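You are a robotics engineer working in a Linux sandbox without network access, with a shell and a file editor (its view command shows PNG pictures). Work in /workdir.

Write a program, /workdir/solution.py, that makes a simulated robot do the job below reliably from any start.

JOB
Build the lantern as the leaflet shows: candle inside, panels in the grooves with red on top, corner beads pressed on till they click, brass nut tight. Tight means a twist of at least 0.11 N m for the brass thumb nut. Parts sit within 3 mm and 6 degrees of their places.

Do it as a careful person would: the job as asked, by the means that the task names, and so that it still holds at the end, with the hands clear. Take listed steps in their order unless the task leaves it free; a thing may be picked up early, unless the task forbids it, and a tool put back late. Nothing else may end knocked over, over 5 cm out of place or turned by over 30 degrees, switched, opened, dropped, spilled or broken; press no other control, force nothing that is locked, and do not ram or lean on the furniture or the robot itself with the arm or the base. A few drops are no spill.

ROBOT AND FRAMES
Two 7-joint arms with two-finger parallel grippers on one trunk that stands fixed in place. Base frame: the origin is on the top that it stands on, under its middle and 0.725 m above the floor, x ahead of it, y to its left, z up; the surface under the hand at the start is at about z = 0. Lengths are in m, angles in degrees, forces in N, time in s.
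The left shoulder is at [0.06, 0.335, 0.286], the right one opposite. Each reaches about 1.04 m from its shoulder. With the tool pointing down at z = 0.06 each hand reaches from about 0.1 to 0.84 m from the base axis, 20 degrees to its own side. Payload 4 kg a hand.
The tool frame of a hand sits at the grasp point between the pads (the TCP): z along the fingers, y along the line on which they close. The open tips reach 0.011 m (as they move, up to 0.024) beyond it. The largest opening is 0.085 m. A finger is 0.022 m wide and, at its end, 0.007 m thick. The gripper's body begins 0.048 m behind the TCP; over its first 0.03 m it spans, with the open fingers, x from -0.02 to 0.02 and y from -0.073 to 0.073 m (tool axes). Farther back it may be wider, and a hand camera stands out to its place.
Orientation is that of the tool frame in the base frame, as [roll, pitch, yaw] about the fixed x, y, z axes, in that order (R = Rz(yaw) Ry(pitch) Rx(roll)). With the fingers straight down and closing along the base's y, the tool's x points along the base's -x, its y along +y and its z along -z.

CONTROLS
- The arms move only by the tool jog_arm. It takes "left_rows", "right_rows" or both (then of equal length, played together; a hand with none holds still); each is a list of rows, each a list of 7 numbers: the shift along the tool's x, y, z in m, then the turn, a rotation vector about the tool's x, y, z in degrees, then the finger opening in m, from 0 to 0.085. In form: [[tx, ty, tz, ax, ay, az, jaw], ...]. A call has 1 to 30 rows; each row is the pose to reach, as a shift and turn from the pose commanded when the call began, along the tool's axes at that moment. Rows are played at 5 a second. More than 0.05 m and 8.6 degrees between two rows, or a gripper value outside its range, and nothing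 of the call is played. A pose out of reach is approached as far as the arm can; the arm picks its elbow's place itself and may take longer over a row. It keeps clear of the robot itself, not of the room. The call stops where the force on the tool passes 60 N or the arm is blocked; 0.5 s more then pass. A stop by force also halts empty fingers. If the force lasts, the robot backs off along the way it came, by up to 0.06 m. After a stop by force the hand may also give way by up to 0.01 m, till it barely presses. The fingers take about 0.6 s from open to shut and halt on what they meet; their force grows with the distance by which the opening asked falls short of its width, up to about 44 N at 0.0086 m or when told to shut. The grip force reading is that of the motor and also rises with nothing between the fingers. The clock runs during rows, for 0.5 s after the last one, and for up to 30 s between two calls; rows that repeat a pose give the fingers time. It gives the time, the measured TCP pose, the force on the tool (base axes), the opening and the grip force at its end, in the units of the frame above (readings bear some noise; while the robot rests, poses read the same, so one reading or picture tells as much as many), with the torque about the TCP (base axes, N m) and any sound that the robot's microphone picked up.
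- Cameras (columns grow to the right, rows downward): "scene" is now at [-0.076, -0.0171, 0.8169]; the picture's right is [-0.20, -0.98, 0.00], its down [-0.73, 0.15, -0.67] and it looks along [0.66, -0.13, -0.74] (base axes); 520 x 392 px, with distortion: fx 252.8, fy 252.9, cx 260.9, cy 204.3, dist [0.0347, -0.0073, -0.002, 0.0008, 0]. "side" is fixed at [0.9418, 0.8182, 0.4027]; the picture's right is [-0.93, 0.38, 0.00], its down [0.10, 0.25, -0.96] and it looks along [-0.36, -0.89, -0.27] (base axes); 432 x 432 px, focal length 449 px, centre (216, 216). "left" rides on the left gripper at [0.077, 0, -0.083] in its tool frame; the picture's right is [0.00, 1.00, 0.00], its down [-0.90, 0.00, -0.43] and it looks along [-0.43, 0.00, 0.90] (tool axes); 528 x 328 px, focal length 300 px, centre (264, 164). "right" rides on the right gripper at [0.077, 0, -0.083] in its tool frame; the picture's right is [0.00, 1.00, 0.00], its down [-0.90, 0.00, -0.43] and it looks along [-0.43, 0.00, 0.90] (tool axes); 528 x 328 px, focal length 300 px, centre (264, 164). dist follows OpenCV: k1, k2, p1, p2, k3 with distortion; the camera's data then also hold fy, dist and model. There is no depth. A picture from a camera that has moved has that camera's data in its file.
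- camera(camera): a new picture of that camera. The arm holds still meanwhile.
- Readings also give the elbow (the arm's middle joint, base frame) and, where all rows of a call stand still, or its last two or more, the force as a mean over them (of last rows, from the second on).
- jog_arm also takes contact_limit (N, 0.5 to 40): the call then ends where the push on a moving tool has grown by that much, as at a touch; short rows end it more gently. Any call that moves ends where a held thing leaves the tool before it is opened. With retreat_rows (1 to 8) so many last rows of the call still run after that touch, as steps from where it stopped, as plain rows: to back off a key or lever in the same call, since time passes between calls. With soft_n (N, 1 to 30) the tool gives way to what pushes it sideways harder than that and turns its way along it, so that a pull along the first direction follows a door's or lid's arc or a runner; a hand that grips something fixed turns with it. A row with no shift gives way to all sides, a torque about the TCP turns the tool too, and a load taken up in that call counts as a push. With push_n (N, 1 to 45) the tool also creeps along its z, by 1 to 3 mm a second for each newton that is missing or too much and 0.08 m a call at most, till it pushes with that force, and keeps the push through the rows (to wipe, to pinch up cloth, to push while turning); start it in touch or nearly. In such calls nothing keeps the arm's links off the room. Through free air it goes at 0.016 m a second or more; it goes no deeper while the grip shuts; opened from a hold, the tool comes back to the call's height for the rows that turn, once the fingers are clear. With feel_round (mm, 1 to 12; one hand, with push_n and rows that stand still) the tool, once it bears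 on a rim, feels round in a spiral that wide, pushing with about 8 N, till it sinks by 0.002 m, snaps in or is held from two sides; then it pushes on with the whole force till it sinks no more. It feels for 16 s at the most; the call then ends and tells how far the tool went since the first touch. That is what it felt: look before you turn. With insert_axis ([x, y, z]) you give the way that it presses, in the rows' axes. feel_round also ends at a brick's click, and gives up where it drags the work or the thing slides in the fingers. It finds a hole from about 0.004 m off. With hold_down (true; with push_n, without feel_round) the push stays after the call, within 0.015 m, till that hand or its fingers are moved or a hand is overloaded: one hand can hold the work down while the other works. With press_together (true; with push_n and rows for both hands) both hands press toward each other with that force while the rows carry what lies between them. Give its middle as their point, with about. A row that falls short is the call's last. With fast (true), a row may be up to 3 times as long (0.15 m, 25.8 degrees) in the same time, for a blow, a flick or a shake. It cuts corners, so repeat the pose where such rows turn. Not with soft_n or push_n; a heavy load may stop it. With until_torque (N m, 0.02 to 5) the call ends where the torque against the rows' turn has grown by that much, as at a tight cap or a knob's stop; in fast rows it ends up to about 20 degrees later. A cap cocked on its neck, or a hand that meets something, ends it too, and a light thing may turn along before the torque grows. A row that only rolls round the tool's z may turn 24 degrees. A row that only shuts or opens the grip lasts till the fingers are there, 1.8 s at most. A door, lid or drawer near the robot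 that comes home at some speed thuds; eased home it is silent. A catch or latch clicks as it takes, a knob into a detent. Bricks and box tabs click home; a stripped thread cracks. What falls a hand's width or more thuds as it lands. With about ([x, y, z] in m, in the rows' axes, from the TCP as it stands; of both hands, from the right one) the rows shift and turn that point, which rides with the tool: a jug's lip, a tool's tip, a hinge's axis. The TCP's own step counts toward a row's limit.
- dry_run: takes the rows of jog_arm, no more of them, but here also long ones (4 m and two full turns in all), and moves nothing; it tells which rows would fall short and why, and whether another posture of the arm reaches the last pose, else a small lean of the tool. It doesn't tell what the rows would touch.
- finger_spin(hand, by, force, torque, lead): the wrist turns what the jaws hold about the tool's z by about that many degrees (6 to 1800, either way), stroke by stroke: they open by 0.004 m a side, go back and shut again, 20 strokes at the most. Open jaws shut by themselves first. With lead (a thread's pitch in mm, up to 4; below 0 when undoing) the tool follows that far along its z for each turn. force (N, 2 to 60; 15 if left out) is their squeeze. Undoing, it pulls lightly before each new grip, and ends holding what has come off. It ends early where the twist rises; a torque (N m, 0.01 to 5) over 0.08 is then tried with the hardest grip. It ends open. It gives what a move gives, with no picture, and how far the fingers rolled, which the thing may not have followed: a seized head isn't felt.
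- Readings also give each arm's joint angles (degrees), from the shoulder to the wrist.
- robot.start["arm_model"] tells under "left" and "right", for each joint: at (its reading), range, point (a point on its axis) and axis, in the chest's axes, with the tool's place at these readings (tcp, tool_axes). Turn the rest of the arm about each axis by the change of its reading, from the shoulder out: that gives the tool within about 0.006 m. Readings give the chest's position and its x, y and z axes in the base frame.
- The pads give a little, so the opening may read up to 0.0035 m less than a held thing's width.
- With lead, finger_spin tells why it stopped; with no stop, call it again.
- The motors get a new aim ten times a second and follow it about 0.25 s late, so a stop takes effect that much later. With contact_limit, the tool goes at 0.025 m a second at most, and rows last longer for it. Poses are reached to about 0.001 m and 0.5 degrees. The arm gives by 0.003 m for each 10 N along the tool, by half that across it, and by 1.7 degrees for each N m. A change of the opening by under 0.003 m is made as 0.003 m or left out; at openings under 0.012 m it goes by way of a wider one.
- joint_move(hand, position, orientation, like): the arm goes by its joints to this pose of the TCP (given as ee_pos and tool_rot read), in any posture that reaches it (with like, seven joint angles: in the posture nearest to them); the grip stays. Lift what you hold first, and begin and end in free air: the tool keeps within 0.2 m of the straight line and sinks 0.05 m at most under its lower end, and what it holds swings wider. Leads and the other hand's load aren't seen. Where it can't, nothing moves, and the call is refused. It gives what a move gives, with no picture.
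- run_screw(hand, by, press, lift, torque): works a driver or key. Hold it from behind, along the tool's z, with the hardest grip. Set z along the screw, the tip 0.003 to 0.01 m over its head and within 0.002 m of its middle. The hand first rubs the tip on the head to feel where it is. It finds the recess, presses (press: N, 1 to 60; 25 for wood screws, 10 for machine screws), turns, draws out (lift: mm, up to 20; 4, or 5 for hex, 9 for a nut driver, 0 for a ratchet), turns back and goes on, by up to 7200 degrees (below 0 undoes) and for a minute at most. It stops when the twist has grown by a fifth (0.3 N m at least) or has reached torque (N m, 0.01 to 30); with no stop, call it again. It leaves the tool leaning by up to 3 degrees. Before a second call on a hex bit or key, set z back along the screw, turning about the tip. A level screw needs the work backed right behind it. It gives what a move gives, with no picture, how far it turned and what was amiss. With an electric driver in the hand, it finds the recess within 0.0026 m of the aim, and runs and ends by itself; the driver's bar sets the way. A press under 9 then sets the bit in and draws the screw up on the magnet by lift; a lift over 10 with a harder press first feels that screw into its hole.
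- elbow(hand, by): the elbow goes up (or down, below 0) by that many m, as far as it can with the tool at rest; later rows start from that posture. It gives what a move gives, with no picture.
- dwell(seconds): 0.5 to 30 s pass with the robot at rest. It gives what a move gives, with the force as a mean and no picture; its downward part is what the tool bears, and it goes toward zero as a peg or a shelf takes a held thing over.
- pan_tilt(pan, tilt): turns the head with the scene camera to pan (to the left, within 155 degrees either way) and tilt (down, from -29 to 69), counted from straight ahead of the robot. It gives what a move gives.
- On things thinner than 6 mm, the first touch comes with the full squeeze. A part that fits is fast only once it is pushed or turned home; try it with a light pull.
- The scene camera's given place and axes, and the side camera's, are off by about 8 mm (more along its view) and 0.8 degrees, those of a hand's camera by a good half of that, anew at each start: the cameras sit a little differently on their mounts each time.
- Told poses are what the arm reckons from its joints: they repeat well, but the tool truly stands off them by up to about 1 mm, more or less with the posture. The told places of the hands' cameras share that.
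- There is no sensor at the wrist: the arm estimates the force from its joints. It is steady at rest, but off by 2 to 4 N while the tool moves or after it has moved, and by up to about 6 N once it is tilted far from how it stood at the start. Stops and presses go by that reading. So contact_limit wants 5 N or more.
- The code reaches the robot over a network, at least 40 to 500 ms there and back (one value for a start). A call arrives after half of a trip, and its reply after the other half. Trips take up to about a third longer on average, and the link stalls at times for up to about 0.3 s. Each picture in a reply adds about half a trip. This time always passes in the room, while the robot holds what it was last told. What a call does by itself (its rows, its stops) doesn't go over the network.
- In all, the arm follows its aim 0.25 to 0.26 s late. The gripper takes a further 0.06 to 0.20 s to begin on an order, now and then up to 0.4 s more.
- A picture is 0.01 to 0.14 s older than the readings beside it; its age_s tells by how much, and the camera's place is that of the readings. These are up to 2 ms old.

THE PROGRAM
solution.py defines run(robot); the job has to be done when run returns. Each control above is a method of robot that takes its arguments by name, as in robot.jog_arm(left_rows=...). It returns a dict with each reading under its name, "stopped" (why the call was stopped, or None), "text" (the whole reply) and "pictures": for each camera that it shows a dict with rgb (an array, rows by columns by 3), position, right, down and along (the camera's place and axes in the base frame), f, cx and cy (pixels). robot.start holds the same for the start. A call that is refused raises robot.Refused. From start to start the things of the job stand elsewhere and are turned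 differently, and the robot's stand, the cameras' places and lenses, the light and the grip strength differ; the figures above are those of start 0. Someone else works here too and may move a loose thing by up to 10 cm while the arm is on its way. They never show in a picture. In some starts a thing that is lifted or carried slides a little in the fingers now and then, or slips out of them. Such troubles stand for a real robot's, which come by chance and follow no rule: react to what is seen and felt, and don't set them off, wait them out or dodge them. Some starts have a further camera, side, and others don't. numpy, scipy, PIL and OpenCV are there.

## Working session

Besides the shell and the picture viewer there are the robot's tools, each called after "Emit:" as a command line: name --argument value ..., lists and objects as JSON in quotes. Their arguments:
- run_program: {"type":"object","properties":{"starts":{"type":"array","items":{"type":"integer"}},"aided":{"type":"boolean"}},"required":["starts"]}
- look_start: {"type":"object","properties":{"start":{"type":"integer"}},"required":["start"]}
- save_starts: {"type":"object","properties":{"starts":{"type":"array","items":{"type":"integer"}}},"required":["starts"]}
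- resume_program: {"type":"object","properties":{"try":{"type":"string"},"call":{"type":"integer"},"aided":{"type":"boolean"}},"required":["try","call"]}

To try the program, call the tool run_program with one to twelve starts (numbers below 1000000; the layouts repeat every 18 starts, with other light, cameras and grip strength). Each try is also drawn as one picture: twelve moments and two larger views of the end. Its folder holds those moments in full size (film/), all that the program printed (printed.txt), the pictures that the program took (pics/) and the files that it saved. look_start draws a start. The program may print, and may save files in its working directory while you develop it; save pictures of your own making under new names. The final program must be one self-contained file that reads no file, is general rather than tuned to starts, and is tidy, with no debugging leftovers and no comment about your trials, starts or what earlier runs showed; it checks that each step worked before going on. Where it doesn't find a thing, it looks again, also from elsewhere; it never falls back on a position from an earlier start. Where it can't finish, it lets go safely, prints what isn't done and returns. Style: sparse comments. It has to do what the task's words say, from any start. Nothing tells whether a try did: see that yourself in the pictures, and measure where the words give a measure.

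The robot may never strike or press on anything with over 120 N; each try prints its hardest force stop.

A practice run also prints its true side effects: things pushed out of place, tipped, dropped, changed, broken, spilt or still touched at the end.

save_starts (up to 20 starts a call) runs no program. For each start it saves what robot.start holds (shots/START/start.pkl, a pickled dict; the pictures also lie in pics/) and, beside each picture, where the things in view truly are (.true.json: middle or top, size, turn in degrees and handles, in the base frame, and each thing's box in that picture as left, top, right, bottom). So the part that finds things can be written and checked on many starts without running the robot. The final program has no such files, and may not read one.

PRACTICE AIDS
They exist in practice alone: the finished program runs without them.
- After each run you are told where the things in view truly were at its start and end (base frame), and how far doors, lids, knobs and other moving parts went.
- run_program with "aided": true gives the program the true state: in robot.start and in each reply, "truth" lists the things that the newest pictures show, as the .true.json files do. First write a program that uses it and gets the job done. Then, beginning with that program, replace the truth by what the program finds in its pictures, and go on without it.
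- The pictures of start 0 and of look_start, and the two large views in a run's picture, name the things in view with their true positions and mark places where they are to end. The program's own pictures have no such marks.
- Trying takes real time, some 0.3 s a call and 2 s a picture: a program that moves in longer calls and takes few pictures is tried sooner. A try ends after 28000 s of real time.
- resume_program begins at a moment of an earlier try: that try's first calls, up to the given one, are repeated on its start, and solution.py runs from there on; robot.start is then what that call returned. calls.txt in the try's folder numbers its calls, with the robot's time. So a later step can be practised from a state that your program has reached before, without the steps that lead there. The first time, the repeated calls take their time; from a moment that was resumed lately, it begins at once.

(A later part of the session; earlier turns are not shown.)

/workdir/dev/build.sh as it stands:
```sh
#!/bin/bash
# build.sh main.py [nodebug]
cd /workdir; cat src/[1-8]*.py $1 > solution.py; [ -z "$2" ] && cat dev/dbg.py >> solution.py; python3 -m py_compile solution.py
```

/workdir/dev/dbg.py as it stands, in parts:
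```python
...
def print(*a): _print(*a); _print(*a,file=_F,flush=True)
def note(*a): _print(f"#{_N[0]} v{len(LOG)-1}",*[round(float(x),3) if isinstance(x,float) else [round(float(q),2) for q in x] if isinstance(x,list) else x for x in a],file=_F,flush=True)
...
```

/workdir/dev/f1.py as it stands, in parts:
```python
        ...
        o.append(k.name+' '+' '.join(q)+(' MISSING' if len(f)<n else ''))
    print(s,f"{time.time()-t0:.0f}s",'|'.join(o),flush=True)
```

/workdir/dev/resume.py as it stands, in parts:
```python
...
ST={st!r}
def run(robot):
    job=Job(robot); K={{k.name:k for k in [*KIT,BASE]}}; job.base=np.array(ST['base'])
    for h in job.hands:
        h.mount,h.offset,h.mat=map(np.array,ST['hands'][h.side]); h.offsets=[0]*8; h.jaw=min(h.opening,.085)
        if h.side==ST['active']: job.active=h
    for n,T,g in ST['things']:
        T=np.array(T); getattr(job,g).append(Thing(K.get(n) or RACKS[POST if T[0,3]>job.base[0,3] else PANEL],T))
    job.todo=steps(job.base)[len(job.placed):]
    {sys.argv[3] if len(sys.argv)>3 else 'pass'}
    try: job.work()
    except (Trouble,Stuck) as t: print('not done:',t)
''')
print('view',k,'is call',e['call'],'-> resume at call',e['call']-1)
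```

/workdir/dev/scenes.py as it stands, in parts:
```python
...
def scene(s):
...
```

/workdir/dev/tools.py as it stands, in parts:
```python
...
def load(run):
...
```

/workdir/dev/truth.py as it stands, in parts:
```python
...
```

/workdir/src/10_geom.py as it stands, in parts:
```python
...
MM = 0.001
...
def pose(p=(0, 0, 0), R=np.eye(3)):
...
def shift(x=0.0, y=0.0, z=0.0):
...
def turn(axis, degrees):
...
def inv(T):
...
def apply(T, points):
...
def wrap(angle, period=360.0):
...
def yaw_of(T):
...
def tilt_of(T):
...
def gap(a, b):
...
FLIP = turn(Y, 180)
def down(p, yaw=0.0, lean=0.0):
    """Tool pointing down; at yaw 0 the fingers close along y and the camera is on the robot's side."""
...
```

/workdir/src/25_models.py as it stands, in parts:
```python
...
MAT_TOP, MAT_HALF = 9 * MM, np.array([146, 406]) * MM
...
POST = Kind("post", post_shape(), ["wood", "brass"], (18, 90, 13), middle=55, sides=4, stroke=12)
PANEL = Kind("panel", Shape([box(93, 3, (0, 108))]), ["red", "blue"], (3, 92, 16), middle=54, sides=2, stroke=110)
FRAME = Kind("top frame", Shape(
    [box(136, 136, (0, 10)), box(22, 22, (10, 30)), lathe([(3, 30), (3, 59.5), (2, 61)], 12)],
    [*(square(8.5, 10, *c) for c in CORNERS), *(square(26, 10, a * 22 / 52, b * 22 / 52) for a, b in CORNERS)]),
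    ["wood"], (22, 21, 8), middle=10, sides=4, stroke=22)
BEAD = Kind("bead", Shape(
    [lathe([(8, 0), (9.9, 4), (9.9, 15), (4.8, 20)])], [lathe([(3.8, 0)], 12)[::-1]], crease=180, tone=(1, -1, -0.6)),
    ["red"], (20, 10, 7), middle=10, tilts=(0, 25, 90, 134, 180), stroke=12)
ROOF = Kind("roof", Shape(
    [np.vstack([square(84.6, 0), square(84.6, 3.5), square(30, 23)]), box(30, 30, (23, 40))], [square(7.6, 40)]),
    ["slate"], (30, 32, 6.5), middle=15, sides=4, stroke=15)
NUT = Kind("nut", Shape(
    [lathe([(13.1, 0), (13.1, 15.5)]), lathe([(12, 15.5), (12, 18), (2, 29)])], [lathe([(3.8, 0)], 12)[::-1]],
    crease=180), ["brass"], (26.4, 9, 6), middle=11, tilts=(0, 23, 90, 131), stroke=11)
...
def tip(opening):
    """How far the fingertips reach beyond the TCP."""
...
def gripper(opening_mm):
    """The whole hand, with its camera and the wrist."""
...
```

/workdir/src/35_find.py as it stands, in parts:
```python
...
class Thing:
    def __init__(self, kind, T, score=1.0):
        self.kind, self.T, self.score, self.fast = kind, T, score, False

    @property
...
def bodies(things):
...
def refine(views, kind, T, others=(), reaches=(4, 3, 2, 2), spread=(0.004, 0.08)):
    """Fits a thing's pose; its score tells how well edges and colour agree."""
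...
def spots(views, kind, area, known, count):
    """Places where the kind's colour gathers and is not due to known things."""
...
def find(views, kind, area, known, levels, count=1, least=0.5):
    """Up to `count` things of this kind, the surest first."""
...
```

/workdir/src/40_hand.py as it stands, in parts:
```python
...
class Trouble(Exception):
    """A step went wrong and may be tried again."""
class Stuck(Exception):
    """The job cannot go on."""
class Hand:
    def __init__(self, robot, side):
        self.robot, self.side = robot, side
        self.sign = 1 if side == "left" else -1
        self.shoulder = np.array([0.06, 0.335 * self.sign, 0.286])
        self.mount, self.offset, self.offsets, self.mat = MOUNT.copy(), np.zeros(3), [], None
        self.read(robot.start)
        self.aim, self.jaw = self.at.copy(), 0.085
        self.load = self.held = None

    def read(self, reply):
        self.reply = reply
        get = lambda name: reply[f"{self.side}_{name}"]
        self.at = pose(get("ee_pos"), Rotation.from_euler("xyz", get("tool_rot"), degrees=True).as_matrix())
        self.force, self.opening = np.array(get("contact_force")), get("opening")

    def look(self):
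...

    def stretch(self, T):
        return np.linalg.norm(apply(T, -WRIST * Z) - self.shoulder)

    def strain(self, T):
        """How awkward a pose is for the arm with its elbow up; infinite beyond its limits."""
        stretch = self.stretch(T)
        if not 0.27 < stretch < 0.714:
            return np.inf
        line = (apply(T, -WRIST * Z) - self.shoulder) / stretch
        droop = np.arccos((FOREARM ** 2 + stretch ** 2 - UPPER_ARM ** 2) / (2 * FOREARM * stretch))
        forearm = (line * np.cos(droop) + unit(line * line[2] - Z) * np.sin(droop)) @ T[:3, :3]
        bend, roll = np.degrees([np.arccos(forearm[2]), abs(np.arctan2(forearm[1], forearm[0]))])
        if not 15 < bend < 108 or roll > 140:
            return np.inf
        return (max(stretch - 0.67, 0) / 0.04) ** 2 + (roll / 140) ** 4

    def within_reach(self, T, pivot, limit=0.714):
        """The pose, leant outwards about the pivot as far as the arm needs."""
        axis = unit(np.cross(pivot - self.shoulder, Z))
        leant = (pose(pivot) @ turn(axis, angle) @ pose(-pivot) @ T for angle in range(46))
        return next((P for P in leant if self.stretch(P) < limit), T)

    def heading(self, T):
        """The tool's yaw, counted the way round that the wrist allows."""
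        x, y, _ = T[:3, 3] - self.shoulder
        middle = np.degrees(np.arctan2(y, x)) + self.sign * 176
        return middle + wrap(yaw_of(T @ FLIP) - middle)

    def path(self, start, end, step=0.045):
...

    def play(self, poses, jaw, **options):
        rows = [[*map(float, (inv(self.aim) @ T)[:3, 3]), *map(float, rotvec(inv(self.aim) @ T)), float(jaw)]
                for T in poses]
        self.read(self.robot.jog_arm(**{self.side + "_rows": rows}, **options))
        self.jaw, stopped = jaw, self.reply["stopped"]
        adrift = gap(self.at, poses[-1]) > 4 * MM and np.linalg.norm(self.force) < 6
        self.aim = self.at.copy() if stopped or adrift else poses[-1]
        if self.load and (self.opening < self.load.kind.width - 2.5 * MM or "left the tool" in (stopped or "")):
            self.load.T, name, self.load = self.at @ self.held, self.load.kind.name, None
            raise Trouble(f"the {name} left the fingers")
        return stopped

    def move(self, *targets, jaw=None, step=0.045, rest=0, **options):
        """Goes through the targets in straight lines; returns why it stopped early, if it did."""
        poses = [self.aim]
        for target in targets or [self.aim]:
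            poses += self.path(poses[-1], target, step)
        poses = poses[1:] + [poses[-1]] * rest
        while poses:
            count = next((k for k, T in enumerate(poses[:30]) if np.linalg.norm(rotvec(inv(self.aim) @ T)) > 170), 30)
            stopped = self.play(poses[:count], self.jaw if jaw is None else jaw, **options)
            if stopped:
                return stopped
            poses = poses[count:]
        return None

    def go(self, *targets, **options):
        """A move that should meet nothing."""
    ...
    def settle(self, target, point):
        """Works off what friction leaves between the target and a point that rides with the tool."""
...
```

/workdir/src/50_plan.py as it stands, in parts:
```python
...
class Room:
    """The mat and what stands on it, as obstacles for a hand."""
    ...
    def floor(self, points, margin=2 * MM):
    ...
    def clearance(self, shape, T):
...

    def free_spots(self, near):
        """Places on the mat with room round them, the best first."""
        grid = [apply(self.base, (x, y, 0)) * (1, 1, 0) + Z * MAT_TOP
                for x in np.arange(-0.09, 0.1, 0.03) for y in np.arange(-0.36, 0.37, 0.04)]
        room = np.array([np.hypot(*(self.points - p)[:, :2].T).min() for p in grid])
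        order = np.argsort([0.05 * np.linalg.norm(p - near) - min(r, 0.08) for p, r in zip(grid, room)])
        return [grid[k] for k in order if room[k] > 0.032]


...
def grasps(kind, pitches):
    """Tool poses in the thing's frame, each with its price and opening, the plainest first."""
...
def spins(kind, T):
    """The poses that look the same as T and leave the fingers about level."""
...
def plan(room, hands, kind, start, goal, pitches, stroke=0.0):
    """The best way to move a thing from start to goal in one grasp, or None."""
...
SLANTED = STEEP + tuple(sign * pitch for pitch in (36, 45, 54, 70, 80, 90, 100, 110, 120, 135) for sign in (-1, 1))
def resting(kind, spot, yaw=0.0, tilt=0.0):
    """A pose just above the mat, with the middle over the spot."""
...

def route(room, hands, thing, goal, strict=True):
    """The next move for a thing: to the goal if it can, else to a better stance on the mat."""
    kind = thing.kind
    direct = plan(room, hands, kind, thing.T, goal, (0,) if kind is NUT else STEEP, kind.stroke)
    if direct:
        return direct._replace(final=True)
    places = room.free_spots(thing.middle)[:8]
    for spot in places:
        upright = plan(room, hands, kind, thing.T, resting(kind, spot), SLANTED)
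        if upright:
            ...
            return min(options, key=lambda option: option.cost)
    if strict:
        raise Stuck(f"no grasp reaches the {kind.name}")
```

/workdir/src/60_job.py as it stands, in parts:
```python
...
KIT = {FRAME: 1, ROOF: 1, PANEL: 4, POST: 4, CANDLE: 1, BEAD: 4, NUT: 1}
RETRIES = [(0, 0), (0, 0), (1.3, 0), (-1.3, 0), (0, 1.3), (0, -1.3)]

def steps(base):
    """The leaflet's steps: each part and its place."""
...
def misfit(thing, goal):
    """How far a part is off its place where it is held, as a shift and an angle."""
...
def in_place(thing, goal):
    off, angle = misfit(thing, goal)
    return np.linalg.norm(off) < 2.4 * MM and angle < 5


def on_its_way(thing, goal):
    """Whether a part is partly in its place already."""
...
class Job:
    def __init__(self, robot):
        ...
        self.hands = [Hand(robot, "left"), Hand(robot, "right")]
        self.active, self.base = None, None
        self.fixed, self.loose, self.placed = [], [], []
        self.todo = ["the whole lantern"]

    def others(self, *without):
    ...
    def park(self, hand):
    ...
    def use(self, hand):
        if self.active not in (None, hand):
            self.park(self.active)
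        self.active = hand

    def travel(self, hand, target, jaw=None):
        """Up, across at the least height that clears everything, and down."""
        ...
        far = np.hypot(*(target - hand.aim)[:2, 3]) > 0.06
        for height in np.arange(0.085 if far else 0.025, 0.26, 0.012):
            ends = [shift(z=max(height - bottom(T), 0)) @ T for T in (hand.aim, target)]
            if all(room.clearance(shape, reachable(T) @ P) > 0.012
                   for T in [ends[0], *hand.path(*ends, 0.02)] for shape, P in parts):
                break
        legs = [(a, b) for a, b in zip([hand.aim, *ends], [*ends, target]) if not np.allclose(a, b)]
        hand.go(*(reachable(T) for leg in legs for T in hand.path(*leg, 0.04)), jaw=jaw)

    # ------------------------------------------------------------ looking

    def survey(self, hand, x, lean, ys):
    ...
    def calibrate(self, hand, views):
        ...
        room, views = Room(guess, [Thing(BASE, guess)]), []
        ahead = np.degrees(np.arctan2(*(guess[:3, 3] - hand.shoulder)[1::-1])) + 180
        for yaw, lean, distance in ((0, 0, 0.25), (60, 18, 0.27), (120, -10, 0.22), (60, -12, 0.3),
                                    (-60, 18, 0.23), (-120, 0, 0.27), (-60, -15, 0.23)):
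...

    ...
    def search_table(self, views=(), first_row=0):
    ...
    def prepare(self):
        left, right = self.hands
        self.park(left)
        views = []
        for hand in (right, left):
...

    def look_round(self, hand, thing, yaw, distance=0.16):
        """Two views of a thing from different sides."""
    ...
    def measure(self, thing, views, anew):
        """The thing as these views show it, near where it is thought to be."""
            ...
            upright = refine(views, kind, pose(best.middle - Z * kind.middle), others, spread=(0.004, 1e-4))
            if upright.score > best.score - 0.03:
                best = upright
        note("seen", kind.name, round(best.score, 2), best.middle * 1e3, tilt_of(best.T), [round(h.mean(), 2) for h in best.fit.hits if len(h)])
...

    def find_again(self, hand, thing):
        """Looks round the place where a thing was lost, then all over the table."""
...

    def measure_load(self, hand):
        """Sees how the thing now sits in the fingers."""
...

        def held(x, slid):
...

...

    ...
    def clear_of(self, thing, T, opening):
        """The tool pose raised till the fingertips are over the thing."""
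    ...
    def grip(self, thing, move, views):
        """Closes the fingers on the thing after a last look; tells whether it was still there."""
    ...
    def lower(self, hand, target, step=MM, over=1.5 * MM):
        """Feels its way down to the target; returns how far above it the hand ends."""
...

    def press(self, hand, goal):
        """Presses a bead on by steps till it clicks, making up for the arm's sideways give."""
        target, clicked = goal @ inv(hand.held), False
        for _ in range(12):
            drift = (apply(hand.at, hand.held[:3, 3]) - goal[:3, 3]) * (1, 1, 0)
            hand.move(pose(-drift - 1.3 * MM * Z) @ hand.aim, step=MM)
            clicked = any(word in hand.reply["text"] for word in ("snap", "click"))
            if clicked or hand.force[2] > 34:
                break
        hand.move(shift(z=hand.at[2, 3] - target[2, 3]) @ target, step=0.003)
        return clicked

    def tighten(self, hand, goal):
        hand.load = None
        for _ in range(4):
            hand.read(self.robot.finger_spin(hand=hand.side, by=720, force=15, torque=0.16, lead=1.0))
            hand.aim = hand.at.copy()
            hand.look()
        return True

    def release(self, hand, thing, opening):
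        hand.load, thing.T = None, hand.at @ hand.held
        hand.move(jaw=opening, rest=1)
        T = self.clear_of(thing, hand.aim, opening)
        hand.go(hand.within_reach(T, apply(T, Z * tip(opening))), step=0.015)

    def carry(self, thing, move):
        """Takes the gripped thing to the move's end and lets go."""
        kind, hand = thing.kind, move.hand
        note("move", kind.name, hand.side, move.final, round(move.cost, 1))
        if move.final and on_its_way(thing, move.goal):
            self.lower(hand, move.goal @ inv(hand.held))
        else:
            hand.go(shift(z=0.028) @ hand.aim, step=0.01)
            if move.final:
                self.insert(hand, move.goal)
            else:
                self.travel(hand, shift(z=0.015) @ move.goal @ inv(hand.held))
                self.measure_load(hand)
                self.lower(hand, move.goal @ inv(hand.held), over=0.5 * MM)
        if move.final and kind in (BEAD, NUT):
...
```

```bash
cd /workdir/dev; cat > p3.py <<'E'
from scenes import *
job=scene(23); t=[t for t in job.loose if tilt_of(t.T)>100][0]; print(t.middle,t.T[:3,2])
room=job.room(t); spots=room.free_spots(t.middle)[:8]; print(np.array(spots))
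hand=job.hands[1]
for c,g,o in grasps(BEAD,SLANTED):
    if o<0.033 or abs((inv(g)@shift(z=BEAD.hold))[0,3])>1e-4 or (inv(g)@shift(z=BEAD.hold))[2,3]>tip(.02)-0.0035: continue
    for T in spins(BEAD,t.T):
        P=T@g
        if P[2,2]<-.55 and abs(T[2,1])<.05:
            w=gripper(34); cs=np.vstack([apply(P,w.points),apply(P,gripper(20).points)])
            print(round(c,1),'pitch',round(np.degrees(np.arctan2(-g[0,2],-g[2,2]))),'tool z',P[:3,2],'cam',P[:3,0],'strain %.1f'%hand.strain(P),'str %.2f'%hand.stretch(P),'floor %.1f'%((cs[:,2]-room.floor(cs)).min()*1e3),'clr %.1f'%(room.clearance(w,P)*1e3))
for spot in spots[:2]:
  for yaw in range(0,360,30):
    lying=resting(BEAD,spot,yaw,90)
    p=plan(room,job.hands,BEAD,shift(z=-MM)@lying,resting(BEAD,spot),(-45,45,-36,36,-54,54)); q=plan(room,job.hands,BEAD,t.T,lying,SLANTED)
    print(yaw,p and round(p.cost,1),q and round(q.cost,1))
E
time python3 p3.py
```

```text
[ 0.72 -0.26  0.01] [ 0.71  0.01 -0.7 ]
[[ 0.58 -0.34  0.01]
 [ 0.61 -0.34  0.01]
 [ 0.64 -0.34  0.01]
 [ 0.55 -0.31  0.01]
 [ 0.58 -0.31  0.01]
 [ 0.55 -0.34  0.01]
 [ 0.64 -0.19  0.01]
 [ 0.61 -0.31  0.01]]
3.6 pitch -80 tool z [-0.81 -0.01 -0.58] cam [-0.58 -0.01  0.81] strain inf str 0.93 floor -1.8 clr 36.9
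3.6 pitch 80 tool z [-0.81 -0.01 -0.58] cam [ 0.58  0.01 -0.81] strain inf str 0.93 floor -18.6 clr 36.9
4.0 pitch -90 tool z [-0.7  -0.01 -0.71] cam [-0.71 -0.01  0.7 ] strain inf str 0.89 floor -1.4 clr 36.9
4.0 pitch 90 tool z [-0.7  -0.01 -0.71] cam [ 0.71  0.01 -0.7 ] strain inf str 0.89 floor -1.4 clr 36.9
4.4 pitch -100 tool z [-0.57 -0.01 -0.82] cam [-0.82 -0.01  0.57] strain inf str 0.84 floor -0.7 clr 36.6
4.4 pitch 100 tool z [-0.57 -0.01 -0.82] cam [ 0.82  0.01 -0.57] strain inf str 0.84 floor -0.7 clr 36.6
4.5 pitch -80 tool z [-0.81 -0.01 -0.58] cam [-0.58 -0.01  0.81] strain inf str 0.93 floor -0.3 clr 37.7
4.5 pitch 80 tool z [-0.81 -0.01 -0.58] cam [ 0.58  0.01 -0.81] strain inf str 0.93 floor -17.2 clr 37.7
4.7 pitch -110 tool z [-0.41 -0.01 -0.91] cam [-0.91 -0.01  0.41] strain inf str 0.80 floor 0.4 clr 36.6
4.7 pitch 110 tool z [-0.41 -0.01 -0.91] cam [ 0.91  0.01 -0.41] strain inf str 0.80 floor 0.4 clr 36.6
4.8 pitch -90 tool z [-0.7  -0.01 -0.71] cam [-0.71 -0.01  0.7 ] strain inf str 0.89 floor 0.4 clr 37.7
4.8 pitch 90 tool z [-0.7  -0.01 -0.71] cam [ 0.71  0.01 -0.7 ] strain inf str 0.89 floor 0.4 clr 37.7
5.0 pitch -120 tool z [-0.25 -0.   -0.97] cam [-0.97 -0.01  0.25] strain inf str 0.74 floor 1.9 clr 36.6
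5.0 pitch 120 tool z [-0.25 -0.   -0.97] cam [ 0.97  0.01 -0.25] strain inf str 0.74 floor 1.9 clr 36.6
5.2 pitch -100 tool z [-0.57 -0.01 -0.82] cam [-0.82 -0.01  0.57] strain inf str 0.85 floor 1.4 clr 36.9
5.2 pitch 100 tool z [-0.57 -0.01 -0.82] cam [ 0.82  0.01 -0.57] strain inf str 0.85 floor 1.4 clr 36.9
5.5 pitch -110 tool z [-0.41 -0.01 -0.91] cam [-0.91 -0.01  0.41] strain inf str 0.80 floor 2.7 clr 36.6
5.5 pitch 110 tool z [-0.41 -0.01 -0.91] cam [ 0.91  0.01 -0.41] strain inf str 0.80 floor 2.7 clr 36.6
5.5 pitch -135 tool z [ 0.01  0.   -1.  ] cam [-1.   -0.01 -0.01] strain inf str 0.66 floor 4.4 clr 36.6
5.5 pitch 135 tool z [ 0.01  0.   -1.  ] cam [1.   0.01 0.01] strain 0.0 str 0.66 floor 4.4 clr 36.6
5.9 pitch -120 tool z [-0.25 -0.   -0.97] cam [-0.97 -0.01  0.25] strain inf str 0.74 floor 4.3 clr 36.6
5.9 pitch 120 tool z [-0.25 -0.   -0.97] cam [ 0.97  0.01 -0.25] strain inf str 0.74 floor 4.3 clr 36.6
6.4 pitch -135 tool z [ 0.01  0.   -1.  ] cam [-1.   -0.01 -0.01] strain inf str 0.66 floor 6.9 clr 36.6
6.4 pitch 135 tool z [ 0.01  0.   -1.  ] cam [1.   0.01 0.01] strain 0.0 str 0.66 floor 6.9 clr 36.6
0 None None
30 None None
60 None None
90 6.9 None
120 None None
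150 8.1 None
180 None None
210 None None
240 None None
270 None None
300 None None
330 None None
0 None None
30 None None
60 7.5 None
90 7.0 8.8
120 7.8 None
150 7.8 None
180 7.8 None
210 8.2 None
240 7.0 None
270 7.0 8.8
300 7.7 None
330 None None
real	0m3.583s
user	0m3.682s
sys	0m0.030s
```

```bash
cd /workdir; python3 - <<'E'
def sub(f,a,b):
    s=open(f).read(); assert s.count(a)==1,(f,a,s.count(a)); open(f,'w').write(s.replace(a,b))
def between(f,a,b,new):
    s=open(f).read(); i=s.index(a); j=s.index(b,i) if b else len(s); open(f,'w').write(s[:i]+new+s[j:])
H='src/40_hand.py'; P='src/50_plan.py'; J='src/60_job.py'
sub(H,'''        self.load = self.held = None
''','''        self.load = self.held = None
        self.shunned = []
''')
sub(H,'''        self.read(robot.start)
''','''        self.clicks = 0
        self.read(robot.start)
''')
sub(H,'''        self.force, self.opening = np.array(get("contact_force")), get("opening")
''','''        self.force, self.twist, self.opening = np.array(get("contact_force")), get("wrist_torque")[2], get("opening")
        self.clicks += any(word in line for line in reply["text"].splitlines() if line.startswith("heard")
                           for word in ("snap", "click"))

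    def order(self, control, **arguments):
        try:
            self.read(getattr(self.robot, control)(**arguments))
        except self.robot.Refused as refusal:
            raise Trouble(f"a move was refused ({refusal})")
        return self.reply["stopped"]
''')
sub(H,'''        self.read(self.robot.jog_arm(**{self.side + "_rows": rows}, **options))
        self.jaw, stopped = jaw, self.reply["stopped"]
''','''        stopped, self.jaw = self.order("jog_arm", **{self.side + "_rows": rows}, **options), jaw
''')
sub(H,'''            self.load.T, name, self.load = self.at @ self.held, self.load.kind.name, None
''','''            self.load.lost_at, name, self.load = self.at[:3, 3], self.load.kind.name, None
''')
between(H,'''        bend, roll = np.degrees''','''    def within_reach''','''        bend, roll = np.degrees([np.arccos(forearm[2]), np.arctan2(forearm[1], forearm[0])])
        upright = wrap(yaw_of(T @ FLIP) - self.bearing(T) + 180)
        if not 15 < bend < 108 or max(abs(roll), abs(upright)) > 150 or abs(roll - upright) > 110:
            return np.inf
        failures = sum(gap(P, T) < 0.012 and np.abs(P - T).max() < 0.4 for P in self.shunned)
        return (max(stretch - 0.67, 0) / 0.04) ** 2 + (roll / 140) ** 4 + 1.5 * failures

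''')
sub(H,'''        x, y, _ = T[:3, 3] - self.shoulder
        middle = np.degrees(np.arctan2(y, x)) + self.sign * 176
''','''        middle = self.bearing(T) + self.sign * 176
''')
sub(H,'''    def stretch(self, T):
''','''    def bearing(self, T):
        x, y, _ = T[:3, 3] - self.shoulder
        return np.degrees(np.arctan2(y, x))

    def stretch(self, T):
''')
sub('src/35_find.py','''        self.kind, self.T, self.score, self.fast = kind, T, score, False
''','''        self.kind, self.T, self.score = kind, T, score
        self.fast, self.lost_at = False, None
''')
sub(J,'''        ahead = np.degrees(np.arctan2(*(guess[:3, 3] - hand.shoulder)[1::-1])) + 180
''','''        ahead = hand.bearing(guess) + 180
''')
sub(J,'''    return np.linalg.norm(off) < 2.4 * MM and angle < 5
''','''    return np.hypot(*off[:2]) < 2.8 * MM and abs(off[2]) < 2.5 * MM and angle < 5
''')
between(J,'''        for height in np.arange(0.085 if far''','''    # ------------------------------------------------------------ looking''','''        for height in np.arange(0.085 if far else 0.025, 0.26, 0.012):
            first, last = (shift(z=max(height - bottom(T), 0)) @ T for T in (hand.aim, target))
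            level = [down(T[:3, 3], yaw_of(T @ FLIP)) for T in (first, last) if far and tilt_of(T @ FLIP) > 25]
            across = list(map(reachable, hand.route(first, *level, last, step=0.02)))
            if all(bottom(T) > 0.02 and room.clearance(shape, T @ P) > 0.012 for T in across for shape, P in parts):
                break
        hand.go(*map(reachable, hand.route(hand.aim, first, *level, last, target, step=0.04)[1:] or [target]), jaw=jaw)

''')
sub(H,'''    def play(self''','''    def route(self, *corners, step):
        legs = [(a, b) for a, b in zip(corners, corners[1:]) if not np.allclose(a, b)]
        return [corners[0], *(T for leg in legs for T in self.path(*leg, step))]

    def play(self''')
sub(J,'''            if upright.score > best.score - 0.03:
''','''            on_edge = len(set(self.room().floor(apply(best.T, kind.shape.points)))) > 1
            if upright.score > best.score - (0.03 if on_edge else 0.12):
''')
between(J,'''    def find_again(''','''    def measure_load''','''    def find_again(self, hand, thing, goal):
        """Looks round the place where a thing was lost, then all over the table."""
        kind, spot = thing.kind, thing.middle if thing.lost_at is None else thing.lost_at
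        self.loose.remove(thing)
        x, y = np.clip(spot[0] - 0.02, 0.42, 0.62), spot[1]
        views = self.survey(hand, x, 20, (y - 0.06, y + 0.06))
        landed = refine(views, kind, goal, bodies(self.others()))
        if landed.score > 0.6:
            self.loose.append(landed)
        else:
            area = [(c - 0.15, c + 0.15) for c in spot[:2]]
            levels = [0, MAT_TOP, self.base[2, 3], *([self.base[2, 3] + 0.12] * any(t.kind is FRAME for t in self.placed))]
            self.loose += find(views, kind, area, self.others(), levels, 1, 0.55)
        if len(self.loose + self.placed) < sum(KIT.values()):
            self.search_table()

''')
between(J,'''    def press(self''',None,'''    def press(self, hand, goal):
        """Presses a bead on by steps till it clicks, making up for the arm's sideways give."""
        target = goal @ inv(hand.held)
        for _ in range(20):
            if hand.clicks or hand.force[2] > 34:
                break
            drift = (apply(hand.at, hand.held[:3, 3]) - goal[:3, 3]) * (1, 1, 0)
            hand.move(pose(-drift - 1.5 * MM * Z) @ hand.aim, step=1.6 * MM)
        left = hand.at[2, 3] - target[2, 3]
        hand.move(shift(z=left) @ target, step=0.003)
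        return bool(hand.clicks) and left < 3 * MM

    def tighten(self, hand, goal):
        """Spins the nut down, going back onto its axis between the calls; tells whether it is tight."""
        seat = goal[:3, 3] + Z * hand.held[2, 3]
        hand.load, left = None, hand.at[2, 3] - seat[2]
        for _ in range(7):
            stopped = hand.order("finger_spin", hand=hand.side, by=720, force=15, torque=TWIST, lead=PITCH / MM)
            hand.aim, left = hand.at.copy(), max(left - PITCH * hand.reply["fingers rolled"] / 360, 0)
            centred = down(seat + Z * left, yaw_of(hand.at @ FLIP) + 40 * bool(stopped))
            hand.go(centred, jaw=NUT.width + 0.014)
            hand.settle(centred, np.zeros(3))
            if stopped and self.try_twist(hand) > TWIST - 0.03:
                return True
        return False

    def try_twist(self, hand):
        """Turns the nut on with a firm grip; returns the twist that it held against."""
        idle, opening = hand.twist, hand.jaw
        hand.move(jaw=0, rest=2)
        for _ in range(10):
            hand.move(hand.aim @ turn(Z, 2), rest=2)
            if hand.twist - idle > TWIST:
                break
        firm = hand.twist
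        hand.move(jaw=opening, rest=2)
        note("twist", idle, firm, hand.twist)
        return firm - max(idle, hand.twist)

    def set_down(self, hand, place):
        self.travel(hand, shift(z=0.022) @ place @ inv(hand.held))
        self.measure_load(hand)
        above = shift(z=0.015) @ place @ inv(hand.held)
        hand.go(above)
        hand.settle(above, hand.held[:3, 3])
        self.lower(hand, place @ inv(hand.held), 2 * MM, 0.5 * MM)

    def release(self, hand, thing, opening):
        hand.load, thing.T = None, hand.at @ hand.held
        hand.move(jaw=opening, rest=1)
        T = self.clear_of(thing, hand.aim, opening)
        hand.go(hand.within_reach(T, apply(T, Z * tip(opening))), step=0.015)

    def carry(self, thing, move, fit):
        """Takes the gripped thing to the move's end, fits it there if asked, and lets go."""
        kind, hand = thing.kind, move.hand
        note("move", kind.name, hand.side, move.final, fit, round(move.cost, 1))
        hand.clicks = 0
        if fit and on_its_way(thing, move.goal):
            self.lower(hand, move.goal @ inv(hand.held))
        else:
            hand.go(shift(z=0.028) @ hand.aim, step=0.01)
            (self.insert if fit else self.set_down)(hand, move.goal)
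        if fit and kind in (BEAD, NUT):
            thing.fast = (self.press if kind is BEAD else self.tighten)(hand, move.goal)
        self.release(hand, thing, move.opening)
        if fit:
            thing.T = move.goal

    def recover(self):
        """Gets the hand empty and clear; a load goes back to where it was taken."""
        hand = self.active
        try:
            if hand.load:
                hand.move(shift(z=hand.load.kind.stroke + 0.011) @ hand.aim, step=0.01)
                self.set_down(hand, hand.load.T)
        except Trouble:
            if hand.load:
                self.lower(hand, shift(z=-hand.aim[2, 3]) @ hand.aim, 0.004)
        if hand.load:
            self.release(hand, hand.load, hand.load.kind.width + 0.012)
        else:
            hand.move(jaw=min(hand.opening + 0.012, 0.085), rest=1)
            hand.move(shift(z=0.05) @ hand.aim, step=0.015)

    # ------------------------------------------------------------ the steps

    def nearest(self, kind, goal):
        if not any(thing.kind is kind for thing in self.loose):
            self.search_table()
        things = [thing for thing in self.loose if thing.kind is kind]
        if not things:
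            raise Stuck(f"no {kind.name} was found")
        return min(things, key=lambda thing: gap(thing.T, goal))

    def put(self, thing, goal, fit=True):
        """Looks, moves the part on, and looks again, until it is seen in its place; returns it."""
        kind = thing.kind
        arrived = in_place if fit else lambda thing, goal: gap(thing.T, goal) < 0.015 and tilt_of(thing.T) < 10
        for _ in range(14):
            move = None
            try:
                thing = thing if thing in self.loose else self.nearest(kind, goal)
                hand, yaw, there = self.active, yaw_of(self.active.aim @ FLIP), arrived(thing, goal)
                first = None if there else route(self.room(thing), self.hands, thing, goal)
                if first:
                    hand, yaw = first.hand, yaw_of(first.start @ first.grasp @ FLIP)
                views = self.look_round(hand, thing, yaw)
                seen = self.measure(thing, views, anew=not there)
                if seen.score < 0.45:
                    self.find_again(hand, thing, goal)
                    continue
                thing.T, thing.lost_at = seen.T, None
                if arrived(thing, goal) and (thing.fast or not fit or kind not in (BEAD, NUT)):
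                    note("placed", kind.name, (seen.T - goal)[:3, 3] * 1e3, misfit(thing, goal)[0] * 1e3, misfit(thing, goal)[1])
                    return thing
                if thing.fast:
                    raise Stuck(f"the {kind.name} is fast but not in its place")
                move = route(self.room(thing), [hand], thing, goal) or route(self.room(thing), self.hands, thing, goal)
                if move is None:
                    raise Stuck(f"no grasp reaches the {kind.name}")
                if move.hand is hand and self.grip(thing, move, views):
                    self.carry(thing, move, fit and move.final)
            except Trouble as trouble:
                print(f"{trouble}; trying again")
                if move and thing.lost_at is None:
                    move.hand.shunned += [move.start @ move.grasp, move.goal @ move.grasp]
                self.recover()
        raise Stuck(f"the {kind.name} could not be put in its place")

    def make_room(self):
        """Moves small parts away from where the lantern would later be in the hand's way."""
        lantern = [Thing(*step) for step in self.todo if step[0] in (POST, PANEL, FRAME)]
        for thing in [thing for thing in self.loose if thing.kind in (BEAD, ROOF, NUT)]:
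            later = Room(self.base, self.others(thing) + lantern)
            now, then = (plan(room, self.hands, thing.kind, thing.T, thing.T, SLANTED) for room in (self.room(thing), later))
            if now and (then is None or then.cost > now.cost + 2.5):
                for spot in later.free_spots(thing.middle, thing.kind.radius)[:1]:
                    self.put(thing, resting(thing.kind, spot), fit=False)

    def build(self):
        self.prepare()
        self.todo = steps(self.base)
        self.make_room()
        self.work()

    def work(self):
        while self.todo:
            kind, goal = self.todo[0]
            thing = self.put(self.nearest(kind, goal), goal)
            self.loose.remove(thing)
            self.placed.append(thing)
            self.todo.pop(0)

    def finish(self):
        try:
            if self.active.load:
                self.recover()
            self.park(self.active)
        except Trouble as trouble:
            print(trouble)
        if self.todo:
            print("not done:", ", ".join(kind.name for kind, _ in self.todo))
''')
sub(J,'''        self.active, self.base = None, None
        self.fixed, self.loose, self.placed = [], [], []
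        self.todo = ["the whole lantern"]
''','''        self.active, self.base = self.hands[0], None
        self.fixed, self.loose, self.placed = [], [], []
        self.todo = steps(np.eye(4))
''')
sub(J,'''        if self.active not in (None, hand):
''','''        if self.active is not hand:
''')
sub(J,'''        self.park(left)
''','')
sub(J,'''RETRIES = [''','''TWIST, PITCH = 0.2, 1 * MM
RETRIES = [''')
sub(P,'''def route(room, hands, thing, goal, strict=True):
    """The next move for a thing: to the goal if it can, else to a better stance on the mat."""''','''def route(room, hands, thing, goal):
    """The next move for a thing: to the goal if it can, else to a better stance on the mat; or None."""''')
sub(P,'''    if strict:
        raise Stuck(f"no grasp reaches the {kind.name}")
''','''    return None
''')
sub(P,'''room.free_spots(thing.middle)[:8]''','''room.free_spots(thing.middle, kind.radius)[:8]''')
sub(P,'''    def free_spots(self, near):''','''    def free_spots(self, near, radius):''')
sub(P,'''        room = np.array([np.hypot(*(self.points - p)[:, :2].T).min() for p in grid])
        order = np.argsort([0.05 * np.linalg.norm(p - near) - min(r, 0.08) for p, r in zip(grid, room)])
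        return [grid[k] for k in order if room[k] > 0.032]''','''        room = np.array([np.hypot(*(self.points - p)[:, :2].T).min() for p in grid]) - radius
        order = np.argsort([0.05 * np.linalg.norm(p - near) - min(r, 0.07) for p, r in zip(grid, room)])
        return [grid[k] for k in order if room[k] > 0.018]''')
s=open(H).read().replace('def route(self','def track(self'); open(H,'w').write(s)
s=open(J).read().replace('hand.route(','hand.track('); open(J,'w').write(s)
open('dev/main.py','w').write('''

def run(robot):
    job = Job(robot)
    try:
        job.build()
    except (Trouble, Stuck) as trouble:
        print(trouble)
    job.finish()
''')
s=open('dev/resume.py').read().replace("    except (Trouble,Stuck) as t: print('not done:',t)\n","    except (Trouble,Stuck) as t: print(t)\n    job.finish()\n"); open('dev/resume.py','w').write(s)
E
cd dev; cat > p1.py <<'E'
from scenes import *
def pitch(p): return np.degrees(np.arctan2(-p.grasp[0,2],-p.grasp[2,2]))
for s in map(int,sys.argv[1:]):
    job=scene(s); t0=time.time(); o=[]
    def put(t,G,fit=True):
        k=t.kind
        for i in range(4):
            p=route(job.room(t),job.hands,t,G)
            if not p: o.append('FAIL '+k.name); t.T=G; break
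            if p.cost>2 or not p.final or not fit: o.append(f"{'' if fit else '*'}{k.name[:3]}{p.hand.side[0].upper()}{p.cost:.1f}"+(f"p{pitch(p):.0f}" if abs(pitch(p))>1 else '')+('' if p.final and fit else f"[{tilt_of(t.T):.0f}>{tilt_of(p.goal):.0f} tool {tilt_of(p.start@p.grasp@FLIP):.0f},{tilt_of(p.goal@p.grasp@FLIP):.0f} @{p.goal[0,3]:.2f},{p.goal[1,3]:.2f}]"))
            t.T=p.goal if p.final and fit else shift(z=-MM)@p.goal
            if p.final: break
        return t
    job.put=put; job.make_room(); job.work()
    print(s%18,f"{time.time()-t0:.0f}s",' '.join(o),flush=True)
E
export OMP_NUM_THREADS=1; (python3 p1.py 18 19 20 21 22 23 24 25 26 > /tmp/a.txt 2>&1 &  python3 p1.py 27 28 29 30 31 32 33 34 35 > /tmp/b.txt 2>&1; wait); cat /tmp/a.txt /tmp/b.txt
```

```text
0 3s beaR2.3p-15
1 14s *beaR0.6p8[0>0 tool 8,8 @0.64,-0.27] canL10.0p100[89>90 tool 11,10 @0.60,-0.17] canR4.5p-45[90>0 tool 45,45 @0.58,-0.34] beaR2.4p-22
2 7s *beaR0.0[0>0 tool 0,0 @0.64,-0.25] nutR2.5
3 5s beaR2.3p-22
4 6s *beaR0.6p8[0>0 tool 8,8 @0.64,-0.15]
5 15s *beaR0.3[0>0 tool 0,0 @0.58,-0.34] beaR17.5p135[134>90 tool 1,45 @0.55,-0.22] beaR7.2p-45[90>0 tool 45,45 @0.55,-0.23]
6 1s 
7 5s canL3.4p8 beaR2.5p-22 nutR2.5
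8 5s *beaR0.0[0>0 tool 0,0 @0.61,-0.33]
9 4s canL8.6p90[90>90 tool 0,0 @0.45,0.02] canR4.6p45[90>0 tool 45,45 @0.47,0.00] topL2.4p-22
10 5s *beaR0.6p8[0>0 tool 8,8 @0.64,-0.34]
11 3s nutR10.9p-100[132>90 tool 32,10 @0.64,-0.33] nutR6.1p-36[90>0 tool 54,36 @0.64,-0.34]
12 2s canL2.1p22 nutR2.1p22[27>0 tool 8,22 @0.64,-0.25]
13 3s canR10.3p120[89>90 tool 31,30 @0.64,-0.29] canR4.4p-36[90>0 tool 54,36 @0.64,-0.27]
14 5s *beaR0.0[0>0 tool 0,0 @0.64,-0.40]
15 10s *beaR0.6[0>0 tool 0,0 @0.58,-0.34] canR9.4p110[88>90 tool 22,20 @0.64,-0.21] canL4.4p-45[90>0 tool 45,45 @0.64,-0.19]
16 8s *beaR0.2[0>0 tool 0,0 @0.64,-0.27]
17 1s 
```

```bash
cd /workdir; dev/build.sh dev/main.py; python3 -m pyflakes solution.py 2>/dev/null | head
```

```text
(no output)
```

Emit:
run_program --starts '[37,41,42,47]'

```text
start 37: the program ran to its end; ended at 1270 s after 599 calls; force stops 0; side effects: none; picture: runs/016_start37/film.png
truly, at the start (base frame, m): battery candle middle [0.741, 0.221, 0.019], turned 94.0 degrees; grooved post middle [0.635, 0.205, 0.083], turned 90.0 degrees; grooved post middle [0.635, 0.265, 0.083], turned 90.0 degrees; grooved post middle [0.635, 0.325, 0.083], turned 90.0 degrees; grooved post middle [0.635, 0.385, 0.083], turned 90.0 degrees; red and blue panel middle [0.495, 0.214, 0.063], turned 180.0 degrees; red and blue panel middle [0.495, 0.27, 0.063], turned 180.0 degrees; red and blue panel middle [0.495, 0.326, 0.063], turned 180.0 degrees; red and blue panel middle [0.495, 0.382, 0.063], turned 180.0 degrees; top frame middle [0.47, -0.189, 0.04], turned 109.0 degrees; lantern roof middle [0.473, -0.405, 0.028], turned 35.0 degrees; red corner bead middle [0.586, -0.088, 0.019], turned -132.0 degrees; red corner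 bead middle [0.69, -0.046, 0.019], turned 12.0 degrees; red corner bead middle [0.665, 0.043, 0.019], turned 17.0 degrees; red corner bead middle [0.693, -0.168, 0.019], turned 10.0 degrees; brass thumb nut middle [0.71, -0.324, 0.015], turned -103.0 degrees
truly, at the end (base frame, m): battery candle middle [0.55, 0.016, 0.056], turned 84.0 degrees; grooved post middle [0.602, 0.067, 0.085], turned -180.0 degrees; grooved post middle [0.602, -0.037, 0.085], turned -180.0 degrees; grooved post middle [0.498, -0.037, 0.085], turned -180.0 degrees; grooved post middle [0.498, 0.067, 0.085], turned 90.0 degrees; red and blue panel middle [0.549, -0.037, 0.079], turned 179.0 degrees; red and blue panel middle [0.602, 0.014, 0.079], turned 89.0 degrees; red and blue panel middle [0.498, 0.016, 0.079], turned 89.0 degrees; red and blue panel middle [0.551, 0.067, 0.079], turned 179.0 degrees; top frame middle [0.55, 0.015, 0.166], turned 89.0 degrees; lantern roof middle [0.549, 0.015, 0.165], turned 89.0 degrees; red corner bead middle [0.602, -0.037, 0.155], turned -111.0 degrees; red corner bead middle [0.602, 0.067, 0.155], turned -15.0 degrees; red corner bead middle [0.498, 0.067, 0.155], turned 21.0 degrees; red corner bead middle [0.498, -0.037, 0.155], turned 27.0 degrees; brass thumb nut middle [0.55, 0.015, 0.199], turned -137.0 degrees
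the nut left the fingers; trying again

start 41: the program ran to its end; ended at 1212 s after 580 calls; force stops 0; side effects: none; picture: runs/016_start41/film.png
truly, at the start (base frame, m): battery candle middle [0.544, 0.136, 0.04], turned -72.0 degrees; grooved post middle [0.635, 0.205, 0.083], turned 90.0 degrees; grooved post middle [0.635, 0.265, 0.083], turned 90.0 degrees; grooved post middle [0.635, 0.325, 0.083], turned 90.0 degrees; grooved post middle [0.635, 0.385, 0.083], turned 90.0 degrees; red and blue panel middle [0.495, 0.214, 0.063], turned 180.0 degrees; red and blue panel middle [0.495, 0.27, 0.063], turned 180.0 degrees; red and blue panel middle [0.495, 0.326, 0.063], turned 180.0 degrees; red and blue panel middle [0.495, 0.382, 0.063], turned 180.0 degrees; top frame middle [0.49, -0.17, 0.04], turned 90.0 degrees; lantern roof middle [0.457, -0.386, 0.029], turned -175.0 degrees; red corner bead middle [0.607, -0.141, 0.019], turned -61.0 degrees; red corner bead middle [0.706, -0.172, 0.01], turned 163.0 degrees; red corner bead middle [0.655, 0.006, 0.019], turned -15.0 degrees; red corner bead middle [0.717, -0.261, 0.01], turned 22.0 degrees; brass thumb nut middle [0.643, -0.264, 0.024], turned -26.0 degrees
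truly, at the end (base frame, m): battery candle middle [0.55, 0.015, 0.056], turned -74.0 degrees; grooved post middle [0.602, 0.067, 0.085], turned -178.0 degrees; grooved post middle [0.602, -0.037, 0.085], turned 180.0 degrees; grooved post middle [0.498, -0.037, 0.085], turned 178.0 degrees; grooved post middle [0.498, 0.067, 0.085], turned 89.0 degrees; red and blue panel middle [0.55, -0.038, 0.079], turned -180.0 degrees; red and blue panel middle [0.602, 0.014, 0.079], turned 90.0 degrees; red and blue panel middle [0.499, 0.014, 0.079], turned 90.0 degrees; red and blue panel middle [0.55, 0.066, 0.079], turned 0.0 degrees; top frame middle [0.55, 0.015, 0.166], turned 90.0 degrees; lantern roof middle [0.549, 0.015, 0.165], turned -90.0 degrees; red corner bead middle [0.602, 0.067, 0.155], turned -36.0 degrees; red corner bead middle [0.602, -0.037, 0.155], turned 138.0 degrees; red corner bead middle [0.498, 0.067, 0.155], turned 32.0 degrees; red corner bead middle [0.498, -0.037, 0.155], turned -5.0 degrees; brass thumb nut middle [0.643, -0.264, 0.024], turned -26.0 degrees
the panel does not go into its place; trying again
the right arm did not get there (stopped in row 13 (right hand): the arm was blocked (upper arm on something outside); the commanded pose is now the measured one); trying again
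the bead left the fingers; trying again
the right arm did not get there (out of reach); trying again
the right arm did not get there (stopped in row 11 (right hand): the arm was blocked (upper arm on something outside); the commanded pose is now the measured one); trying again
the right arm did not get there (stopped in row 1 (right hand): the arm was blocked (upper arm on something outside); the commanded pose is now the measured one); trying again
the right arm did not get there (out of reach); trying again
the right arm did not get there (out of reach); trying again
the right arm did not get there (out of reach); trying again
the right arm did not get there (stopped in row 3 (right hand): the arm was blocked (upper arm on something outside); the commanded pose is now the measured one); trying again
the right arm did not get there (stopped in row 3 (right hand): the arm was blocked (upper arm on something outside); the commanded pose is now the measured one); trying again
the right arm did not get there (out of reach); trying again
the right arm did not get there (stopped in row 3 (right hand): the arm was blocked (upper arm on something outside); the commanded pose is now the measured one); trying again
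the right arm did not get there (out of reach); trying again
the right arm did not get there (stopped in row 3 (right hand): the arm was blocked (upper arm on something outside); the commanded pose is now the measured one); trying again
the right arm did not get there (stopped in row 2 (right hand): the arm was blocked (upper arm on something outside); the commanded pose is now the measured one); trying again
the right arm did not get there (out of reach); trying again
the right arm did not get there (stopped in row 2 (right hand): the arm was blocked (upper arm on something outside); the commanded pose is now the measured one); trying again
the nut could not be put in its place
the right arm did not get there (out of reach)
not done: nut

start 42: the program ran to its end; ended at 1375 s after 737 calls; force stops 0; side effects: none; picture: runs/016_start42/film.png
truly, at the start (base frame, m): battery candle middle [0.581, 0.047, 0.04], turned -37.0 degrees; grooved post middle [0.635, 0.105, 0.083], turned 90.0 degrees; grooved post middle [0.635, 0.165, 0.083], turned 90.0 degrees; grooved post middle [0.635, 0.225, 0.083], turned 90.0 degrees; grooved post middle [0.635, 0.285, 0.083], turned 90.0 degrees; red and blue panel middle [0.495, 0.114, 0.063], turned 180.0 degrees; red and blue panel middle [0.495, 0.17, 0.063], turned 180.0 degrees; red and blue panel middle [0.495, 0.226, 0.063], turned 180.0 degrees; red and blue panel middle [0.495, 0.282, 0.063], turned 180.0 degrees; top frame middle [0.49, -0.27, 0.04], turned 90.0 degrees; lantern roof middle [0.496, -0.464, 0.029], turned -143.0 degrees; red corner bead middle [0.617, -0.204, 0.019], turned -37.0 degrees; red corner bead middle [0.587, -0.268, 0.019], turned -161.0 degrees; red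 corner bead middle [0.675, -0.396, 0.019], turned -34.0 degrees; red corner bead middle [0.613, -0.451, 0.019], turned 144.0 degrees; brass thumb nut middle [0.592, -0.338, 0.024], turned -167.0 degrees
truly, at the end (base frame, m): battery candle middle [0.55, -0.085, 0.056], turned -75.0 degrees; grooved post middle [0.602, -0.033, 0.085], turned -180.0 degrees; grooved post middle [0.602, -0.137, 0.085], turned -90.0 degrees; grooved post middle [0.498, -0.137, 0.085], turned 90.0 degrees; grooved post middle [0.498, -0.033, 0.085], turned 90.0 degrees; red and blue panel middle [0.549, -0.137, 0.079], turned -1.0 degrees; red and blue panel middle [0.602, -0.086, 0.079], turned 89.0 degrees; red and blue panel middle [0.498, -0.084, 0.079], turned 89.0 degrees; red and blue panel middle [0.551, -0.033, 0.079], turned 179.0 degrees; top frame middle [0.55, -0.085, 0.166], turned 89.0 degrees; lantern roof middle [0.55, -0.084, 0.165], turned -91.0 degrees; red corner bead middle [0.602, -0.033, 0.155], turned -105.0 degrees; red corner bead middle [0.602, -0.137, 0.155], turned -166.0 degrees; red corner bead middle [0.498, -0.137, 0.155], turned -64.0 degrees; red corner bead middle [0.498, -0.033, 0.155], turned -166.0 degrees; brass thumb nut middle [0.55, -0.085, 0.199], turned 171.0 degrees
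the post does not go into its place; trying again
the panel does not go into its place; trying again
the panel does not go into its place; trying again

start 47: the program ran to its end; ended at 994 s after 495 calls; force stops 0; side effects: none; picture: runs/016_start47/film.png
truly, at the start (base frame, m): battery candle middle [0.549, 0.175, 0.04], turned 76.0 degrees; grooved post middle [0.635, 0.205, 0.083], turned 90.0 degrees; grooved post middle [0.635, 0.265, 0.083], turned 90.0 degrees; grooved post middle [0.635, 0.325, 0.083], turned 90.0 degrees; grooved post middle [0.635, 0.385, 0.083], turned 90.0 degrees; red and blue panel middle [0.495, 0.214, 0.063], turned 180.0 degrees; red and blue panel middle [0.495, 0.27, 0.063], turned 180.0 degrees; red and blue panel middle [0.495, 0.326, 0.063], turned 180.0 degrees; red and blue panel middle [0.495, 0.382, 0.063], turned 180.0 degrees; top frame middle [0.49, -0.17, 0.04], turned 90.0 degrees; lantern roof middle [0.441, -0.313, 0.029], turned -104.0 degrees; red corner bead middle [0.642, -0.081, 0.019], turned 125.0 degrees; red corner bead middle [0.711, -0.105, 0.01], turned -36.0 degrees; red corner bead middle [0.553, -0.373, 0.019], turned 25.0 degrees; red corner bead middle [0.672, -0.351, 0.019], turned 89.0 degrees; brass thumb nut middle [0.745, -0.422, 0.011], turned 179.0 degrees
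truly, at the end (base frame, m): battery candle middle [0.551, 0.014, 0.056], turned 90.0 degrees; grooved post middle [0.602, 0.067, 0.085], turned -180.0 degrees; grooved post middle [0.602, -0.037, 0.085], turned -180.0 degrees; grooved post middle [0.498, -0.037, 0.085], turned -180.0 degrees; grooved post middle [0.498, 0.067, 0.085], turned 90.0 degrees; red and blue panel middle [0.549, -0.037, 0.079], turned 179.0 degrees; red and blue panel middle [0.602, 0.014, 0.079], turned 89.0 degrees; red and blue panel middle [0.498, 0.016, 0.079], turned 89.0 degrees; red and blue panel middle [0.551, 0.067, 0.079], turned 179.0 degrees; top frame middle [0.55, 0.015, 0.166], turned 89.0 degrees; lantern roof middle [0.551, 0.015, 0.165], turned -91.0 degrees; red corner bead middle [0.602, 0.067, 0.155], turned 84.0 degrees; red corner bead middle [0.602, -0.037, 0.155], turned -37.0 degrees; red corner bead middle [0.498, -0.037, 0.155], turned 75.0 degrees; red corner bead middle [0.498, 0.067, 0.155], turned 136.0 degrees; brass thumb nut middle [0.55, 0.015, 0.199], turned -78.0 degrees
```

```bash
cd /workdir; ls runs | tail -5
```

```text
015_start36
016_start37
016_start41
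016_start42
016_start47
```

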